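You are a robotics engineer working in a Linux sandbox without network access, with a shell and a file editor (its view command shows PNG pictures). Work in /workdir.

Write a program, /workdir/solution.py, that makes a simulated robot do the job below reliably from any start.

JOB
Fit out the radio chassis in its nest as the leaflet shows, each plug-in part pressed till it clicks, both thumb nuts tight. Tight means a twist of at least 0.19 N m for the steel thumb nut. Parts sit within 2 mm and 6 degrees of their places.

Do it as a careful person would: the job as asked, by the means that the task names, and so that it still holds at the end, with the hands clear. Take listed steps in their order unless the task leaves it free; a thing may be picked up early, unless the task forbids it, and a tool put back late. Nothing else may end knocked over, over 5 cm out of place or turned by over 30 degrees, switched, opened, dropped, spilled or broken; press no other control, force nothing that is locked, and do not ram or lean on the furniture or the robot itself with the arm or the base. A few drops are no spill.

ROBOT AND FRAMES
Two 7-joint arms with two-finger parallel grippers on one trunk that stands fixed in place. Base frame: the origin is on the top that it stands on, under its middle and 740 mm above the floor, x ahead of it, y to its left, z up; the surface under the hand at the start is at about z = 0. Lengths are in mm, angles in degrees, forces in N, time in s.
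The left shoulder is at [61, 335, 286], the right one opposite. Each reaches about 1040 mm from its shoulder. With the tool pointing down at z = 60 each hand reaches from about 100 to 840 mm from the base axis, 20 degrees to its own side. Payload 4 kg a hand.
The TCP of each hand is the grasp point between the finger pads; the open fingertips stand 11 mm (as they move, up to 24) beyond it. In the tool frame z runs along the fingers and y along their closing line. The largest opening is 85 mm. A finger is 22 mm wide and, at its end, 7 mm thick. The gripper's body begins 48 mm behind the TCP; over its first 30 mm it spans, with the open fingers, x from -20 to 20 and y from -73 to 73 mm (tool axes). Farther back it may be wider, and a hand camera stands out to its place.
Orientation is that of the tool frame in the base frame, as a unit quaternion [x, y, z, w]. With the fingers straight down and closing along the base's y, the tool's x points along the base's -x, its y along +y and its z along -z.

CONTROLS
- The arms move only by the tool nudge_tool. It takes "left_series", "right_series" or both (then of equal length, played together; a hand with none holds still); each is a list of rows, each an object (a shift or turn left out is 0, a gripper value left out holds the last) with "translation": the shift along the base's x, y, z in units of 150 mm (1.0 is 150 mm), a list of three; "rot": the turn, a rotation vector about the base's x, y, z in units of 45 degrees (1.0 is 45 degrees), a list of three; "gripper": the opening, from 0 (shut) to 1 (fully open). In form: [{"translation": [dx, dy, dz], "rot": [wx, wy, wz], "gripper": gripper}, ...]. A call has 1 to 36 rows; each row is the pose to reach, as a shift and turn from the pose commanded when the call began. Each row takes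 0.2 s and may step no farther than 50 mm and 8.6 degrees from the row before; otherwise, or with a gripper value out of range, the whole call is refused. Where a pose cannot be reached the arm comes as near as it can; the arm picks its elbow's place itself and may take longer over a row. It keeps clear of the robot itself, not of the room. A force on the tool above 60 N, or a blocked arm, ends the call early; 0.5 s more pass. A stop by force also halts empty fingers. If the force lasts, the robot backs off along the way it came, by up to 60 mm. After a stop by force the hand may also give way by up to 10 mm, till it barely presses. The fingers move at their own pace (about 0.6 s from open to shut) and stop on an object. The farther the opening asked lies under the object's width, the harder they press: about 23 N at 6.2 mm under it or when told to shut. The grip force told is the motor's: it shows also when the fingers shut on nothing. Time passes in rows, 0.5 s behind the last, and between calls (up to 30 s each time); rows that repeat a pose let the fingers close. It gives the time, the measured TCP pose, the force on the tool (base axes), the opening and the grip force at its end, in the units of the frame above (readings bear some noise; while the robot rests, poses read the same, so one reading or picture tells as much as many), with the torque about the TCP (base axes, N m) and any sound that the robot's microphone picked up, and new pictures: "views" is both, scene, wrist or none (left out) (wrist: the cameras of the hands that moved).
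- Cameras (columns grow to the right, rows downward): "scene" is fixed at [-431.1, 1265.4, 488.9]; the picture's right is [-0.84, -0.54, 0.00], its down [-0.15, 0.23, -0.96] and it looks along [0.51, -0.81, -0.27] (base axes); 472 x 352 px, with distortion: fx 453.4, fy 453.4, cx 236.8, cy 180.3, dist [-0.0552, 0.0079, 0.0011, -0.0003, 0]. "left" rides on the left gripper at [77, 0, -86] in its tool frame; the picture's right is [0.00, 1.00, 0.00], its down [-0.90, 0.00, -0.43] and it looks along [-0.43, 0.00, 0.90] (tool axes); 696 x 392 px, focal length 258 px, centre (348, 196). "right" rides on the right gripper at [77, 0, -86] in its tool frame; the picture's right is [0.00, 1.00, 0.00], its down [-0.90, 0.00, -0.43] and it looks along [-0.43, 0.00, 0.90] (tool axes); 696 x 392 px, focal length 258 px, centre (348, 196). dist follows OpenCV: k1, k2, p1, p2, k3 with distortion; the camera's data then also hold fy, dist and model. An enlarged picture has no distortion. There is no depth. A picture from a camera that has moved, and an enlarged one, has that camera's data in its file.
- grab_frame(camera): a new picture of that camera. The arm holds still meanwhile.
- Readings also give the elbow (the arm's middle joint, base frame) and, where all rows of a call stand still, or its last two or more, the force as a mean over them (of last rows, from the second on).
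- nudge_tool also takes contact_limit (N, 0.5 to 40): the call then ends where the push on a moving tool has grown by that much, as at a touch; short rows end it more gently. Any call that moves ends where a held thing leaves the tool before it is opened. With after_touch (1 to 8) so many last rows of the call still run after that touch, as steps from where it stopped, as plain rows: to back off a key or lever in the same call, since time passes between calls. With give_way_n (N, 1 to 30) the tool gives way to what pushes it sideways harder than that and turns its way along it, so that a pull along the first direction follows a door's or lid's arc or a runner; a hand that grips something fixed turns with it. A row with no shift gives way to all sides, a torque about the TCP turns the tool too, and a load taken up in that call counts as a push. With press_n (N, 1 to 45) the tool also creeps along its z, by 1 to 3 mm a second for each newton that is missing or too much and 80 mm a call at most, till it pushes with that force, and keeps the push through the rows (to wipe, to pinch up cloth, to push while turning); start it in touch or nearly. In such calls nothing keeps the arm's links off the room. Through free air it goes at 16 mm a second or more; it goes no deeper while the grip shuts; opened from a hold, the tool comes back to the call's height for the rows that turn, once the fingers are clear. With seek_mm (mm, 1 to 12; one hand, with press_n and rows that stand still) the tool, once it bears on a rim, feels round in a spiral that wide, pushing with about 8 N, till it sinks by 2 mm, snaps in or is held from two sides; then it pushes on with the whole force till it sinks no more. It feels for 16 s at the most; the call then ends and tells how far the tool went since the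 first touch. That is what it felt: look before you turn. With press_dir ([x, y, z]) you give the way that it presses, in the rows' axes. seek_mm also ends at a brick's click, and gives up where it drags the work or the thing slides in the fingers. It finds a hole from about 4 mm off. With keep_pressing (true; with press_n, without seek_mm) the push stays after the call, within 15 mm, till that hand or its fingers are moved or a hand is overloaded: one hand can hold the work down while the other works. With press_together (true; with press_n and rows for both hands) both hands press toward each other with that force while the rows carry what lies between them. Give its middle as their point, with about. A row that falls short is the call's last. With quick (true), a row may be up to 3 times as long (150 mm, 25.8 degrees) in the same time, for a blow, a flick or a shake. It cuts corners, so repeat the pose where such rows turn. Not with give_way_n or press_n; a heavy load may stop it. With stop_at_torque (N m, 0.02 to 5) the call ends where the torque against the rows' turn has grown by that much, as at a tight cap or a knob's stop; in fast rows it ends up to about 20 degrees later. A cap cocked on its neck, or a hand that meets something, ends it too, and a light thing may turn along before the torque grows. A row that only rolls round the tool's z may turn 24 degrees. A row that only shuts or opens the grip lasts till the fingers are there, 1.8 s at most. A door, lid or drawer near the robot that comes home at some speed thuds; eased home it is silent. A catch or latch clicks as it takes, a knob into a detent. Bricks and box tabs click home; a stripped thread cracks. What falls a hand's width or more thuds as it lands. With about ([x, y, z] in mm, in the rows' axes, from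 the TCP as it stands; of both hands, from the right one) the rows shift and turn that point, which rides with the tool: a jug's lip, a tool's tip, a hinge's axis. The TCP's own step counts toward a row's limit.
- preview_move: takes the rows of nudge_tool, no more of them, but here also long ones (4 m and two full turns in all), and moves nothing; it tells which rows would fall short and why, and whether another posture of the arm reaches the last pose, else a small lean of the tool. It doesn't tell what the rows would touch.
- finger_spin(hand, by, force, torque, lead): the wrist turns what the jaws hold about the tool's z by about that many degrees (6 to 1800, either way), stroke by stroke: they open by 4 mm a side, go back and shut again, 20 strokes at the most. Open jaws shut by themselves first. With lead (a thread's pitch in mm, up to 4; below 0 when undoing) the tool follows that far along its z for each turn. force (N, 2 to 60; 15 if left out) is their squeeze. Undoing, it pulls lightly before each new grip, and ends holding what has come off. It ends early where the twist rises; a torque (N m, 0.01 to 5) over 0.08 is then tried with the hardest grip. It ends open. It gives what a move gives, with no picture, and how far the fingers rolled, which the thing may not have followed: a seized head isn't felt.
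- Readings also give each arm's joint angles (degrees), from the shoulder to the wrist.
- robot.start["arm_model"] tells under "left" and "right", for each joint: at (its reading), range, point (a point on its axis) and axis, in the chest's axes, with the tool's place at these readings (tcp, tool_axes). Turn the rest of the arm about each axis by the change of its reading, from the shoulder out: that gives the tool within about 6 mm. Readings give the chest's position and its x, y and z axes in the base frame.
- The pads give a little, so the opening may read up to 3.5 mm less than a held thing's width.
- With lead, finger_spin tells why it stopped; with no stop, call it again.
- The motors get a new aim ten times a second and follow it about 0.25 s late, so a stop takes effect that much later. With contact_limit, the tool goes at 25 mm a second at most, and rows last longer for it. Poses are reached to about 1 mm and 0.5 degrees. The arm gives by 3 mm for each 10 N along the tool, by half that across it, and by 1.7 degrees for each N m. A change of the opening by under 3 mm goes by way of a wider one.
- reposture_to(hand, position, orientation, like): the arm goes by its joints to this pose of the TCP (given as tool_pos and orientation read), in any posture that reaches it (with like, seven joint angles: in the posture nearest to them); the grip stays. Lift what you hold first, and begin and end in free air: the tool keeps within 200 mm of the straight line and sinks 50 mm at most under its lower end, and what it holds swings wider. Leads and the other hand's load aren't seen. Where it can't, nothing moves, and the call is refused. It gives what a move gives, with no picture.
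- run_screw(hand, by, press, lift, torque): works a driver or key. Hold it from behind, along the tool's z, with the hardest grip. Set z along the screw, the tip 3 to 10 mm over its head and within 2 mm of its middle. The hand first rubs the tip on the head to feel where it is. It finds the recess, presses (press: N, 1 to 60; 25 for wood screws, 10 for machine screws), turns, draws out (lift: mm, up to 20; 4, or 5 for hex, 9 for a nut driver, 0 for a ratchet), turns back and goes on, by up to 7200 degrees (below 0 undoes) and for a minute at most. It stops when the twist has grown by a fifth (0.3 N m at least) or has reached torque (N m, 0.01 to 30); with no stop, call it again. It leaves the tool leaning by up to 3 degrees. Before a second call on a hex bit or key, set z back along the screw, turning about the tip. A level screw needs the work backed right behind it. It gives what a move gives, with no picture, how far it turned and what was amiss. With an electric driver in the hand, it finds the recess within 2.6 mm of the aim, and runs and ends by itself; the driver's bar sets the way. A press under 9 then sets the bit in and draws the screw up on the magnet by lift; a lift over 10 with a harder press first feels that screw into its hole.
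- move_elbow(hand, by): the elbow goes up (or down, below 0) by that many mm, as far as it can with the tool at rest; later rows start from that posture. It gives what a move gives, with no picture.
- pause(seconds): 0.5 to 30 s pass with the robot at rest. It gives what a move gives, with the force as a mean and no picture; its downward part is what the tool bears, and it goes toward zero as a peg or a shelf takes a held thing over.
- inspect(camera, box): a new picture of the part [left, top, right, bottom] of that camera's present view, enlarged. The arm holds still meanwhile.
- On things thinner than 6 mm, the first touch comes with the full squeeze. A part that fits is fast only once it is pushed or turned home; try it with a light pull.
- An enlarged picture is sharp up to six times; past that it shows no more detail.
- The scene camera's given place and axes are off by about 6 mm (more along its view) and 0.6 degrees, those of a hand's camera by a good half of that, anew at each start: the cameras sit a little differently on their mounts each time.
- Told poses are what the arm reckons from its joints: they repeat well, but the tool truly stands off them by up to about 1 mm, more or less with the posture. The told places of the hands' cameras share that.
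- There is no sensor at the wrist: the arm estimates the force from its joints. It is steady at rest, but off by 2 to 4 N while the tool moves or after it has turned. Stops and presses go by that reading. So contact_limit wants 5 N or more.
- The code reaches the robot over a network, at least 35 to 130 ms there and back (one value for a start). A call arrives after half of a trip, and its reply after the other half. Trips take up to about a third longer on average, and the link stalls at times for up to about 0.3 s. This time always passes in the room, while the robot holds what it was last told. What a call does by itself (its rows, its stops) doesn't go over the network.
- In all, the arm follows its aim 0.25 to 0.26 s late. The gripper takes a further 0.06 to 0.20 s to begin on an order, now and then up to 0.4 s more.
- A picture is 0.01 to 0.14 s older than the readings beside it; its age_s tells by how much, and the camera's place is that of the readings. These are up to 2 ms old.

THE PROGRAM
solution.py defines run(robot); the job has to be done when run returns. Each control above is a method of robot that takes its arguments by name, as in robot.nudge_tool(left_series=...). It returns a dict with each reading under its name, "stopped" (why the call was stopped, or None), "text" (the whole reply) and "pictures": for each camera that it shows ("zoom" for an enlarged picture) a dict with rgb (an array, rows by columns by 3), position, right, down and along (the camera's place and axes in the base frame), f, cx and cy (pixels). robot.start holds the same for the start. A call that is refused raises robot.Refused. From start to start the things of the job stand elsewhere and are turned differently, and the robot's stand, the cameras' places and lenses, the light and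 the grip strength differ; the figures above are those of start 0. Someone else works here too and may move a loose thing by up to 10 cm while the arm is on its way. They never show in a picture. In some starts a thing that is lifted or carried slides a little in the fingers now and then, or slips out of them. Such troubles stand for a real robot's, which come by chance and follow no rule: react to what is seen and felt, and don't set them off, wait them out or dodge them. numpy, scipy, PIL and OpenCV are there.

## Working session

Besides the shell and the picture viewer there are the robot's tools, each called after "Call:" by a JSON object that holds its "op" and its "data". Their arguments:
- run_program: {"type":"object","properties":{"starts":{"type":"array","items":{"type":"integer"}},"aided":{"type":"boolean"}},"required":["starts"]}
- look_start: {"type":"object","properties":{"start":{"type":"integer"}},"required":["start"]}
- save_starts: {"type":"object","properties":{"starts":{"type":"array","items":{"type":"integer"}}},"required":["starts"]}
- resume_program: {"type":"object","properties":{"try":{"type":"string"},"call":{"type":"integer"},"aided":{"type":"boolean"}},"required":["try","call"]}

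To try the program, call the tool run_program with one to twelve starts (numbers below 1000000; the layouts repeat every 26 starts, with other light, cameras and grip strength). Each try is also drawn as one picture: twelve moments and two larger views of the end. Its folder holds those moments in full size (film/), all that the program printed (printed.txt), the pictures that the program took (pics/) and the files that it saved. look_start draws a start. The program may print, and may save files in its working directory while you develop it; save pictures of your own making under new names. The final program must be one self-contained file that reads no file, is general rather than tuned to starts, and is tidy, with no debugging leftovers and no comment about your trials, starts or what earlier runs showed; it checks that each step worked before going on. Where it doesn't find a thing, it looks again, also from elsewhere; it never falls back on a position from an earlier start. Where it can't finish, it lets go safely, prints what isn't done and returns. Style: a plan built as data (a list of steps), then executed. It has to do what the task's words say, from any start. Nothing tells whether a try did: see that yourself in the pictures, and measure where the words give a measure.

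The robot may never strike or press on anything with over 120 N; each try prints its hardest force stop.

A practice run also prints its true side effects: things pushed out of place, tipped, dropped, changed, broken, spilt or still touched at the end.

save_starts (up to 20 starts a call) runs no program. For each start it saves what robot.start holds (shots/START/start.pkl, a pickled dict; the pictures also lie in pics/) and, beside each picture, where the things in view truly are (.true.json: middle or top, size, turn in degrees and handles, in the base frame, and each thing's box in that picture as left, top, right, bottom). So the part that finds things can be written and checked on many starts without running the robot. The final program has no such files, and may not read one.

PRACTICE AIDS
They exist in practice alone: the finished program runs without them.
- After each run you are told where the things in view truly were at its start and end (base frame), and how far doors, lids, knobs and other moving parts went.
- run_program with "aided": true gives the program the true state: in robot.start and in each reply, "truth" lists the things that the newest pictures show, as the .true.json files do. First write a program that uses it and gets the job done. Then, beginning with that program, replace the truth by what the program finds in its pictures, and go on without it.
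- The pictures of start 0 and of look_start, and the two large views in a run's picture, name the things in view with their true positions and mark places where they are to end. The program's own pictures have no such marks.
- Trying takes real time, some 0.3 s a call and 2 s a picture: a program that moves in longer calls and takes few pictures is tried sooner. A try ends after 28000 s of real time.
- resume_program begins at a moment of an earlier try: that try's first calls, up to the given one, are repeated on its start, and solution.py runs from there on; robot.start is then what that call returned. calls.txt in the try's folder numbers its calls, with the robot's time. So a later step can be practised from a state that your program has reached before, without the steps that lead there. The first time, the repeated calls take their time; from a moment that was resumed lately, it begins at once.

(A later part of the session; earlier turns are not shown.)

```bash
cd /workdir; ls; wc -l src/*.py; cat build.sh; cat dev/wrap.py
```

```text
all.py
build.sh
dev
lst.py
lst2.py
pics
runs
shots
solution.py
src
start0
   104 src/a_head.py
   214 src/b_shape.py
    64 src/c_fit.py
   148 src/d_parts.py
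   160 src/e_body.py
   287 src/f_ways.py
   235 src/g_sight.py
   161 src/h_arm.py
   326 src/i_cell.py
   311 src/j_job.py
  2010 total
#!/bin/bash
# build.sh final | MAIN
cd /workdir
if [ "$1" = final ]; then cat src/*.py | grep -v '# dev$' > solution.py; else (cat src/*.py dev/wrap.py; cat $2 </dev/null; echo "MAIN = $1") > solution.py; fi
python3 -c "import ast;ast.parse(open('solution.py').read())"


# ---- development wrapper
import pickle, time, traceback
np.set_printoptions(precision=2, suppress=True, linewidth=200)
CAP = 2600; LOG = None; NOW = [0.0]; COUNT = [0]; CALLS = [0]; TRUTH = [None]
def note(*a):
    LOG.write(f"[{NOW[0]:.0f} #{CALLS[0]}] " + " ".join(str(x) for x in a).replace('np.float64', '').replace('np.float32', '').replace('array', '') + "\n"); LOG.flush()
def slim(x):
    if isinstance(x, View):
        return dict(view=1, jpg=cv2.imencode('.png', x.rgb.astype(np.uint8))[1], told=x.told, pose=x.pose, f=x.f, middle=x.middle, hidden=np.packbits(x.hidden > 0),
                    bench=None if x.tints is None else tint_of(x.soft[0, 0]) - x.tints[0, 0])
    if isinstance(x, np.ndarray) and x.dtype == bool and x.ndim == 2: return dict(bits=np.packbits(x), shape=x.shape)
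    if isinstance(x, (list, tuple)): return [slim(y) for y in x]
    return x
def keep(name, data):
    COUNT[0] += 1
    pickle.dump((slim(data), TRUTH[0]), open(f"{COUNT[0]:03d}_{name}.pkl", "wb")); note("   kept", f"{COUNT[0]:03d}_{name}")
class Proxy:
    def __init__(s, robot): s.r = robot; s.start = robot.start; s.Refused = robot.Refused
    def __getattr__(s, name):
        def call(**k):
            assert NOW[0] < CAP, 'time cap'
            side = k.get('hand') or k.get('camera') or ('left' if 'left_series' in k else 'right' if 'right_series' in k else s.side)
            s.side = side
            try: r = getattr(s.r, name)(**k)
            except s.r.Refused as e:
                note('   REFUSED', name, k.get('position'), k.get('like'), e); raise
            NOW[0] = r.get('t', NOW[0]); CALLS[0] += 1; TRUTH[0] = r.get('truth', TRUTH[0])
            if name not in ('grab_frame', 'inspect', 'pause'):
                extra = [l for l in r['text'].split('\n') if not l.startswith(('left_', 'right_', 'chest', 't:', 'stopped in', 'left joints', 'right joints', 'truth'))]
                rows = k.get(side + '_series')
                what = f"{np.array(rows[-1].get('translation', [0, 0, 0])) * 150} g={rows[0].get('gripper', -1 / 85) * 85:.0f} lim={k.get('contact_limit')}" if rows else np.round(k['like']).astype(int) if 'like' in k else {a: b for a, b in k.items() if a != 'hand'}
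                note('     ', side[0], name[:5], what, '->', r[side + '_tool_pos'], 'w', r[side + '_grip_width'], 'F', r[side + '_contact_force'], *([np.round(r[side + '_joint angles']).astype(int)] if not rows else []), (r['stopped'] or '')[:150], *extra)
            return r
        return call
plain_run = globals().get('run')
def survey_only(robot):
    cell = Cell(robot)
    cell.survey([CHASSIS], cell.room.bench[:3, 3], 100)
    chassis = cell.room.things[0]
    for arm in sorted(cell.arms.values(), key=lambda arm: np.linalg.norm((arm.pose - chassis.pose)[:2, 3])): cell.calibrate(arm, chassis)
    try: cell.survey([step.kind for step in PLAN])
    finally:
        pickle.dump((cell.room.bench, cell.room.leaflet, [(t.kind.name, t.pose) for t in cell.room.things], cell.cells, cell.seen_bare), open('room.pkl', 'wb'))
        print('found', len(cell.room.things), 'at', NOW[0])
def run(robot):
    global LOG
    LOG = open('log.txt', 'w'); t = time.time()
    try: MAIN(Proxy(robot))
    except Exception as e: print('CRASH', repr(e)[:200]); note(traceback.format_exc())
    print('robot time', NOW[0], 'real', round(time.time() - t), 'cpu', round(time.process_time()))
```

```bash
cd /workdir; cat src/a_head.py src/b_shape.py src/d_parts.py
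```

```text
"""Fit out the radio chassis: board, plug-in parts, spacers, bridge and thumb nuts.

Lengths are in mm, angles in degrees, forces in N. A pose is a 4 x 4 matrix in the base frame.
"""
import contextlib
import copy
import heapq
import itertools
import re
from dataclasses import dataclass, replace

import cv2
import numpy as np
from scipy.spatial.distance import cdist
from scipy.spatial.transform import Rotation


class Trouble(Exception):
    """An action did not give what it should have; it may be tried again."""


class Blocked(Trouble):
    """An arm did not get to where it should go."""


class Failure(Exception):
    """The job cannot go on."""


# ---------------------------------------------------------------- poses

def unit(v):
    return np.asarray(v, float) / np.linalg.norm(v)


def wrap(angle):
    return (angle + 180.0) % 360.0 - 180.0


def pose_of(shift=(0, 0, 0), turn=(0, 0, 0)):
    """The pose with that shift and rotation vector."""
    pose = np.eye(4)
    pose[:3, :3] = cv2.Rodrigues(np.radians(np.asarray(turn, float)))[0]
    pose[:3, 3] = shift
    return pose


def at(x=0.0, y=0.0, z=0.0, yaw=0.0):
    return pose_of((x, y, z), (0, 0, yaw))


def turn_of(pose):
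    return Rotation.from_matrix(pose[:3, :3]).as_rotvec(degrees=True)


def yaw_of(pose):
    return np.degrees(np.arctan2(pose[1, 0], pose[0, 0]))


def tilt_of(pose):
    """The angle between a pose's z and the vertical, up or down."""
    return np.degrees(np.arccos(min(1.0, abs(pose[2, 2]))))


def is_upright(pose):
    return pose[2, 2] > 0.9


def inverse(pose):
    return np.linalg.inv(pose)


def apply(pose, points):
    return np.asarray(points, float) @ pose[:3, :3].T + pose[:3, 3]


def shifted(pose, by):
    """The pose moved along the base's axes."""
    return pose_of(by) @ pose


def swung(pose, point, yaw):
    """The pose turned about the vertical through a point."""
    return at(*point, yaw) @ shifted(pose, -point)


def gap(a, b):
    """The distance and the angle between two poses."""
    return np.linalg.norm(a[:3, 3] - b[:3, 3]), np.linalg.norm(turn_of(inverse(a) @ b))


def between(a, b, share):
    pose = pose_of(turn=share * turn_of(b @ inverse(a))) @ a
    pose[:3, 3] = a[:3, 3] + share * (b[:3, 3] - a[:3, 3])
    return pose


def corners(low, high):
    return np.array(list(itertools.product(*zip(low, high))), float)


X, Y, Z = np.eye(3)
DOWN = pose_of(turn=(0, 180, 0))


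# ---------------------------------------------------------------- shapes and their fit to pictures

class Shape:
    """A rigid thing as points on its edges, and boxes that hide what lies behind them.

    Each point has a tangent, the normals of the two faces that meet there, a sign (1: the first
    face is the lighter in red, -1: the darker, 0: either) and a flag for smooth sides, which show
    only as an outline.
    """

    def __init__(self, step):
        self.step = step
        self.rows = np.zeros((0, 14))
        self.boxes = np.zeros((0, 2, 3))

    def line(self, a, b, face, other, sign=0, smooth=False):
        a, b = np.asarray(a, float), np.asarray(b, float)
        count = max(1, round(np.linalg.norm(b - a) / self.step))
        points = a + np.outer((np.arange(count) + 0.5) / count, b - a)
        rest = np.tile(np.r_[unit(b - a), face, other, sign, smooth], (count, 1))
        self.rows = np.vstack([self.rows, np.hstack([points, rest])])
        return self

    def rect(self, x, y, length, width, z, sign=0, face=Z, outward=1):
        for out, half, along, reach in ((X, length / 2, Y, width / 2), (Y, width / 2, X, length / 2)):
            for side in (1, -1):
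                middle = np.array([x, y, z]) + side * half * out
                self.line(middle - reach * along, middle + reach * along, face, outward * side * out, sign)
        return self

    def circle(self, x, y, diameter, z, sign=0, face=Z, outward=1):
        count = max(12, round(np.pi * diameter / self.step))
        for angle in np.arange(count) * 2 * np.pi / count:
            out = np.array([np.cos(angle), np.sin(angle), 0])
            point, along = np.array([x, y, z]) + out * diameter / 2, np.cross(Z, out) * 0.01
            self.line(point - along, point + along, face, outward * out, sign)
        return self

    def block(self, x, y, length, width, low, high):
        box = [[x - length / 2, y - width / 2, low], [x + length / 2, y + width / 2, high]]
        self.boxes = np.concatenate([self.boxes, [box]])
        return self

    def box(self, x, y, length, width, low, high):
        self.rect(x, y, length, width, high).rect(x, y, length, width, low, face=-Z)
        for i, j in itertools.product((1, -1), repeat=2):
            px, py = x + i * length / 2, y + j * width / 2
            self.line((px, py, low), (px, py, high), i * X, j * Y)
        return self.block(x, y, length, width, low, high)

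    def cylinder(self, x, y, diameter, low, high, top=True):
        self.circle(x, y, diameter, low, face=-Z)
        if top:
            self.circle(x, y, diameter, high)
        for angle in np.arange(36) * 10.0:
            px, py, _ = apply(at(x, y, 0, angle), X * diameter / 2)
            self.line((px, py, low), (px, py, high), at(yaw=angle - 5)[:3, 0], at(yaw=angle + 5)[:3, 0], smooth=True)
        self.block(x, y, 0.7 * diameter, 0.7 * diameter, low, high)
        return self.block(x, y, 0.92 * diameter, 0.38 * diameter, low, high).block(x, y, 0.38 * diameter, 0.92 * diameter, low, high)

    def bore(self, diameter, z, face):
        return self.circle(0, 0, diameter, z, face=face, outward=-1)

    def above(self, z):
        """The part of this shape over a level."""
        part = copy.copy(self)
        part.rows = self.rows[self.rows[:, 2] > z]
        return part

    def seen_from(self, eye):
        """The rows that show from a point given in the shape's own frame."""
        sight = eye - self.rows[:, :3]
        facing = np.stack([(sight * self.rows[:, k:k + 3]).sum(1) > 0 for k in (6, 9)])
        shown = np.where(self.rows[:, 13] > 0, facing[0] != facing[1], facing.any(0))
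        rows, sight = self.rows[shown], sight[shown]
        if not len(self.boxes):
            return rows
        inner = self.boxes + [[0.15], [-0.15]]
        cuts = (inner[None] - rows[:, None, None, :3]) / (sight + 1e-9)[:, None, None]
        enter, leave = cuts.min(2).max(2), cuts.max(2).min(2)
        return rows[~((leave > np.maximum(enter, 0)) & (enter < 1)).any(1)]


def tint_of(rgb):
    """A colour as red against green, blue against green and brightness, all in logarithms."""
    logs = np.log(rgb + 8.0)
    return np.stack([logs[..., 0] - logs[..., 1], logs[..., 2] - logs[..., 1], logs.mean(-1)], -1)


def is_bare(tints):
    return (np.hypot(1.5 * tints[..., 0], tints[..., 1]) < 0.085) & (tints[..., 2] > -0.8) & (tints[..., 2] < 0.5)


class View:
    """A picture with its camera; `hidden` marks the pixels that are of no use."""

    def __init__(self, picture, mount=None):
        self.rgb = np.asarray(picture["rgb"], np.float32)
        if picture.get("dist") is not None:
            lens = [[picture["f"], 0, picture["cx"] - 0.5], [0, picture["fy"], picture["cy"] - 0.5], [0, 0, 1]]
            self.rgb = cv2.undistort(self.rgb, np.array(lens), np.array(picture["dist"], float))
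        self.told = np.eye(4)
        self.told[:3] = np.array([picture[k] for k in ("right", "down", "along", "position")]).T
        self.told[:3, :3] = Rotation.from_matrix(self.told[:3, :3]).as_matrix()
        self.pose = self.told if mount is None else self.told @ mount
        self.f = picture["f"]
        self.middle = np.array([picture["cx"], picture["cy"]]) - 0.5
        self.hidden = np.zeros(self.rgb.shape[:2], np.uint8)
        self.soft = cv2.GaussianBlur(self.rgb, (0, 0), 0.8)
        self.fields = {}
        self.tints = self.bare = None

    def compare(self, bench):
        """Sets each pixel's tint against the bench's, and marks those that show bare bench."""
        self.tints = tint_of(self.soft) - np.float32(bench)
        alike = is_bare(self.tints) & (self.hidden == 0)
        if alike.mean() > 0.1:
            self.tints -= np.median(self.tints[alike][::7], 0)
        self.bare = is_bare(self.tints)
        return self

    def silhouette(self):
        """This view with bare bench light and all else dark."""
        plain = copy.copy(self)
        plain.soft = cv2.GaussianBlur(np.repeat(self.bare[..., None] * np.float32(100), 3, 2), (0, 0), 1.0)
        return plain

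    def pixels(self):
        return np.stack(np.indices(self.hidden.shape)[::-1], -1)

    def read(self, layer, pixels):
        """The values of a layer of the picture at some pixels."""
        return layer[np.rint(pixels[..., 1]).astype(int).clip(0, len(layer) - 1),
                     np.rint(pixels[..., 0]).astype(int).clip(0, layer.shape[1] - 1)]

    @property
    def eye(self):
        return self.pose[:3, 3]

    def project(self, points, camera=None):
        local = apply(inverse(self.pose if camera is None else camera), points)
        return self.middle + self.f * local[..., :2] / np.maximum(local[..., 2:], 1.0)

    def on_plane(self, pixels, z):
        """Where the rays of some pixels meet the level z."""
        flat = (np.asarray(pixels, float) - self.middle) / self.f
        rays = np.concatenate([flat, np.ones(flat.shape[:-1] + (1,))], -1) @ self.pose[:3, :3].T
        return self.eye + rays * (z - self.eye[2]) / np.minimum(rays[..., 2:], -1e-3)

    def scale(self, point):
        """Pixels per mm at a point."""
        return self.f / max(20.0, (point - self.eye) @ self.pose[:3, 2])

    def shows(self, pixels, margin=0):
        inside = ((pixels >= margin) & (pixels < np.array(self.hidden.shape[::-1]) - margin)).all(-1)
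        return inside & (self.read(self.hidden, pixels) == 0)

    def cover(self, points, margin, layer=None):
        """A layer in which the outline of some points is filled, with a margin (mm) round it."""
        layer = np.zeros_like(self.hidden) if layer is None else layer
        depths = (points - self.eye) @ self.pose[:3, 2]
        ahead, behind = depths > 10, depths <= 10
        shares = (depths[ahead, None] - 10) / (depths[ahead, None] - depths[behind])
        cuts = points[ahead, None] + shares[..., None] * (points[behind] - points[ahead, None])
        if ahead.any():
            hull = cv2.convexHull(np.rint(self.project(np.vstack([points[ahead], *cuts]))).astype(np.int32))
            cv2.fillConvexPoly(layer, hull, 1)
            cv2.polylines(layer, [hull], True, 1, 1 + min(80, int(2 * margin * self.f / depths[ahead].max())))
        return layer

    def hide(self, points, margin=2.0):
        self.cover(points, margin, self.hidden)

    def colours(self, pixels):
        pixels = np.asarray(pixels, np.float32)
        flat = pixels.reshape(len(pixels), -1, 2)
        return cv2.remap(self.soft, flat, None, cv2.INTER_LINEAR,
                         borderMode=cv2.BORDER_REPLICATE).reshape(pixels.shape[:-1] + (3,))

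    def outline(self, shape, pose):
        """The rows of a shape that face the camera, their pixels and their outward normals there."""
        rows = shape.seen_from(apply(inverse(pose), self.eye))
        pixels = self.project(apply(pose, rows[:, :3]))
        along = self.project(apply(pose, rows[:, :3] + 0.1 * rows[:, 3:6])) - pixels
        out = self.project(apply(pose, rows[:, :3] + 0.1 * rows[:, 9:12])) - pixels
        normals = along[:, ::-1] * [1, -1] / (np.linalg.norm(along, axis=1, keepdims=True) + 1e-9)
        return rows, pixels, normals * np.where((normals * out).sum(1) < 0, -1, 1)[:, None]

    def match(self, shape, pose, reach):
        """For a shape's edge points: the best step in colour within reach (mm) across each."""
        rows, pixels, normals = self.outline(shape, pose)
        keep = self.shows(pixels, 3)
        rows, pixels, normals = rows[keep], pixels[keep], normals[keep]
        if not len(rows):
            return np.zeros((0, 3)), normals, np.zeros(0), np.zeros(0)
        spread = max(1.2, reach * self.scale(apply(pose, rows[:, :3].mean(0))) / 2)
        offsets = np.arange(-int(2 * spread) - 3, int(2 * spread) + 4)
        across = pixels[:, None] + offsets[None, :, None] * normals[:, None]
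        aside = normals[:, None, ::-1] * [1.5, -1.5]
        profile = (self.colours(across) + self.colours(across + aside) + self.colours(across - aside)) / 3
        steps = profile[:, :-2] - profile[:, 2:]
        sign = rows[:, 12:13]
        strength = np.where(sign == 0, np.linalg.norm(steps @ CONTRAST, axis=2), np.maximum(0, sign * steps[..., 0]))
        before, here, after = strength[:, :-2], strength[:, 1:-1], strength[:, 2:]
        peaks = np.where((here >= before) & (here > after) & (here > 4.0), here, 0)
        best = (np.sqrt(peaks) * np.exp(-0.5 * (offsets[2:-2] / spread) ** 2)).argmax(1)
        pick = np.arange(len(rows)), best
        fine = 0.5 * (before[pick] - after[pick]) / np.minimum(before[pick] - 2 * here[pick] + after[pick], -1e-6)
        found = (pixels * normals).sum(1) + offsets[2:-2][best] + fine.clip(-1, 1)
        return rows[:, :3], normals, found, np.minimum(1.0, peaks[pick] / 12.0)


CONTRAST = np.array([[0.33, 0.34, 0.33], [0.9, -0.9, 0.0], [0.45, 0.45, -0.9]]).T


# ---------------------------------------------------------------- the things of the job and the plan

@dataclass(eq=False)
class Kind:
    """A kind of thing, in its own frame: the origin under its middle, x along it, z up."""
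    name: str
    size: tuple                 # length, width, height
    tint: tuple                 # the colour of its top against the bench's, see tint_of
    tips: float = 10.0          # the height of the fingertips that hold it
    rim: float = 7.0            # the height up to which the fingers must leave it free when it is fitted
    symmetry: int = 180         # a turn that leaves it the same; 30 stands for a round thing
    shape: Shape = None
    fallen_shape: Shape = None  # where more of it shows when it is not upright
    blocks: tuple = None        # the room that it takes, as (x, y, length, width, low, high); the last is held
    marks: tuple = ()           # blocks in which its surface is not plain; they tell its top from its foot
    ups: tuple = (Z, Y, X, -Z)  # the directions in it that may point up when it rests

    def __post_init__(self):
        length, width, height = self.size
        self.round = self.symmetry == 30
        self.shape = self.shape or Shape(0.7).box(0, 0, length, width, 0, height)
        self.blocks = self.blocks or ((0, 0, length, width, 0, height),)
        ring = [at(yaw=yaw)[:2, 0] for yaw in range(0, 360, 15)] if self.round else corners((-1, -1), (1, 1))
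        self.hull = np.array([(x + i * length / 2, y + j * width / 2, z)
                              for x, y, length, width, *levels in self.blocks for i, j in ring for z in levels])

    def outer(self, margin=0.0):
        """The corners of the box round it."""
        length, width, height = self.size
        return corners((-length / 2 - margin, -width / 2 - margin, 0), (length / 2 + margin, width / 2 + margin, height))

    def middle(self, pose):
        return apply(pose, self.size[2] / 2 * Z)

    def shape_at(self, pose):
        return self.shape if is_upright(pose) else self.fallen_shape or self.shape

    def up_at(self, pose):
        return max(self.ups, key=lambda up: up @ pose[2, :3])

    def resting(self, up):
        """Its pose on the bench with that direction up and its middle over the origin."""
        axis = X if abs(up[2]) == 1 else unit(np.cross(up, Z))
        turned = pose_of(turn=np.degrees(np.arccos(up[2])) * axis)
        return shifted(turned, -np.r_[self.middle(turned)[:2], (self.hull @ up).min()])

    def period(self, up):
        """The least turn about the vertical that leaves its outline the same, with that direction up."""
        return self.symmetry if abs(up[2]) == 1 else 180 if len(self.blocks) == 1 else 360


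@dataclass(eq=False)
class Thing:
    kind: Kind
    pose: np.ndarray
    certainty: float = 1.0
    fitted: bool = False


@dataclass(eq=False)
class Step:
    title: str
    action: str                 # lay, plug or screw
    kind: Kind
    place: tuple                # where its origin belongs, in the chassis's frame


BOARD_LEVEL, SOCKET_LEVEL, BRIDGE_LEVEL, NUT_LEVEL, STUD_TOP, STUD_X = 20.0, 21.6, 52.6, 57.6, 68.0, 72.0
RED_PIN = np.array([-77.0, 60.0, 24.0])

BLADES = ((4.6, 0, 5.4, 6, 1, 7.2), (-4.6, 0, 5.4, 6, 1, 7.2))
BROWN = Kind("brown power connector", (34, 14, 24), (0.27, -0.22, -0.95), marks=((0, 0, 31, 11, 23, 25),))
GREY = Kind("grey speaker connector", (28, 14, 24), (-0.05, 0.15, -0.52), marks=((0, 0, 25, 11, 23, 25),))
YELLOW = Kind("yellow phone connector", (22, 14, 24), (0.13, -1.02, -0.42), marks=((0, 0, 19, 11, 23, 25),))
TUNER = Kind("silver tuner", (42, 13, 30), (-0.09, 0.19, 0.10), tips=16, marks=((0, 0, 28, 14, 18.8, 23),))
WIRELESS = Kind("blue wireless module", (28, 13, 30), (-0.41, 0.72, -0.42), tips=16, marks=((0, 0, 22.5, 14, 17.2, 24.3),))
CAN = Kind("gold shield can", (26, 22, 16), (0.14, -0.53, -0.28), tips=8, rim=5,
           marks=tuple((x, y, 2.4, 2.4, 15, 17) for x in (-8, 0, 8) for y in (-6, 0, 6)))
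SINK = Kind("black heat sink", (40, 20, 26), (-0.07, 0.19, -1.4), tips=12, marks=((0, 0, 36, 21, 9, 27),))
RELAY = Kind("orange relay", (15, 15, 22), (0.49, -0.45, -0.30), symmetry=90, ups=(Z, Y, -Z),
             marks=((0, 0, 12, 16, 12, 19), (0, 0, 16, 12, 12, 19)))
GREEN_FUSE = Kind("green blade fuse", (19, 5, 19), (-0.72, -0.27, -0.48), marks=BLADES)
RED_FUSE = Kind("red blade fuse", (19, 5, 19), (0.85, 0.05, -0.55), marks=BLADES)
SPACER = Kind("white spacer", (14, 14, 31), (-0.07, 0.14, 0.29), tips=21, symmetry=30, ups=(Z, Y),
              shape=Shape(0.6).cylinder(0, 0, 14, 0, 31).bore(6.6, 0, -Z).bore(6.6, 31, Z))
NUT = Kind("steel thumb nut", (25, 25, 17), (-0.07, 0.18, 0.09), tips=8.7, symmetry=30,
           shape=Shape(0.6).circle(0, 0, 23.4, 17).circle(0, 0, 6.5, 17, 1, outward=-1),
           fallen_shape=Shape(0.6).cylinder(0, 0, 13, 0, 7.5, top=False).cylinder(0, 0, 24.6, 7.5, 16.3, top=False)
           .circle(0, 0, 23.4, 17).bore(6.5, 0, -Z).bore(6.5, 17, Z),
           blocks=((0, 0, 12.4, 12.4, 0, 7.5), (0, 0, 24.6, 24.6, 7.5, 17)), ups=(Z, unit((0, 7, 6.5)), Y, -Z))

SOCKETS = [(BROWN, -46, 50), (GREY, 2, 50), (YELLOW, 46, 50), (TUNER, -34, 0), (WIRELESS, 37, 0), (CAN, -14, -47),
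           (SINK, -56, -47), (RELAY, 16, -47), (RELAY, 40, -47), (GREEN_FUSE, 67, -30), (RED_FUSE, 67, -56)]


def bridge_shape():
    shape = Shape(1.5).rect(0, 0, 166, 18, 5).rect(0, 0, 98.6, 10.9, 16)
    shape.step = 0.5
    for x in (STUD_X, -STUD_X):
        shape.circle(x, 0, 7.5, 5, 1, outward=-1)
    return shape.block(0, 0, 99, 11, 5, 16).block(0, 0, 166, 18, 0, 5)


def board_shape():
    shape = Shape(2.0).rect(0, 0, 166, 136, 1.2, -1).circle(*RED_PIN[:2], 10, 1.6, 1)
    shape.circle(STUD_X, 0, 6.8, 1.6).circle(-STUD_X, 0, 6.8, 1.6).rect(5, 0, 18.4, 11.8, 23.65, 1)
    for kind, x, y in SOCKETS:
        socket = x, y, kind.size[0] + 5.8, kind.size[1] + 5.8
        shape.rect(*socket, 1.6 + kind.rim, 1).block(*socket, 1.6, 1.6 + kind.rim)
    return shape.block(5, 0, 17, 17, 2, 23)


CHASSIS_WALLS = [wall for s in (1, -1) for wall in ((0, 74 * s, 178, 2, 10, 24.9), (88 * s, 0, 2, 150, 10, 24.9))]
CLAMPS = [(96.65 * i, 59 * j, 13.7, 21.6, 10, 18.7) for i in (1, -1) for j in (1, -1)]
STUDS = [(STUD_X * s, 0, 6, 6, 14, STUD_TOP) for s in (1, -1)]


def chassis_shape():
    shape = Shape(2.5).rect(0, 0, 178, 150, 25).rect(0, 0, 173.7, 145.8, 25, 1, outward=-1)
    shape.rect(0, 0, 172.6, 144.1, 14, 1).rect(0, 0, 209.6, 181.8, 10.9, 1)
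    shape.step = 1.0
    for wall, clamp in zip(CHASSIS_WALLS, CLAMPS):
        shape.block(*wall).block(*clamp).rect(*clamp[:4], clamp[5])
        shape.circle(*np.sign(clamp[:2]) * [77, 60], 10, 20)
    for i in (1, -1):
        shape.circle(0, 45 * i, 10, 20).circle(STUD_X * i, 0, 4, STUD_TOP)
    return shape.circle(0, 0, 10, 20)


BRIDGE = Kind("hold-down bridge", (166, 18, 16), (-0.08, 0.18, 0.36), tips=7, rim=5, shape=bridge_shape(),
              blocks=((0, 0, 166, 18, 0, 5), (0, 0, 100, 12, 5, 16)), ups=(Z,))
BOARD = Kind("green main board", (166, 136, 24), (-0.43, -0.2, -0.73), tips=9.6, rim=3, symmetry=360,
             shape=board_shape(), blocks=((0, 0, 166, 136, 0, 2), (5, 0, 18, 20, 2, 23.6)), ups=(Z,))
CHASSIS = Kind("chassis", (210, 182, 25), (-0.08, 0.18, 0.2), shape=chassis_shape(),
               blocks=((0, 0, 210, 182, 0, 11), *CHASSIS_WALLS, *CLAMPS, *STUDS), ups=(Z,))

PLAN = [
    Step("board onto the studs, red ring over the red pin", "lay", BOARD, (0, 0, BOARD_LEVEL)),
    *[Step(f"{kind.name} into its socket", "plug", kind, (x, y, SOCKET_LEVEL)) for kind, x, y in SOCKETS],
    Step("first spacer onto its stud", "lay", SPACER, (-STUD_X, 0, SOCKET_LEVEL)),
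    Step("second spacer onto its stud", "lay", SPACER, (STUD_X, 0, SOCKET_LEVEL)),
    Step("bridge onto the spacers", "lay", BRIDGE, (0, 0, BRIDGE_LEVEL)),
    Step("first thumb nut tight", "screw", NUT, (-STUD_X, 0, NUT_LEVEL)),
    Step("second thumb nut tight", "screw", NUT, (STUD_X, 0, NUT_LEVEL)),
]
PARTS = [step.kind for step in PLAN]
```

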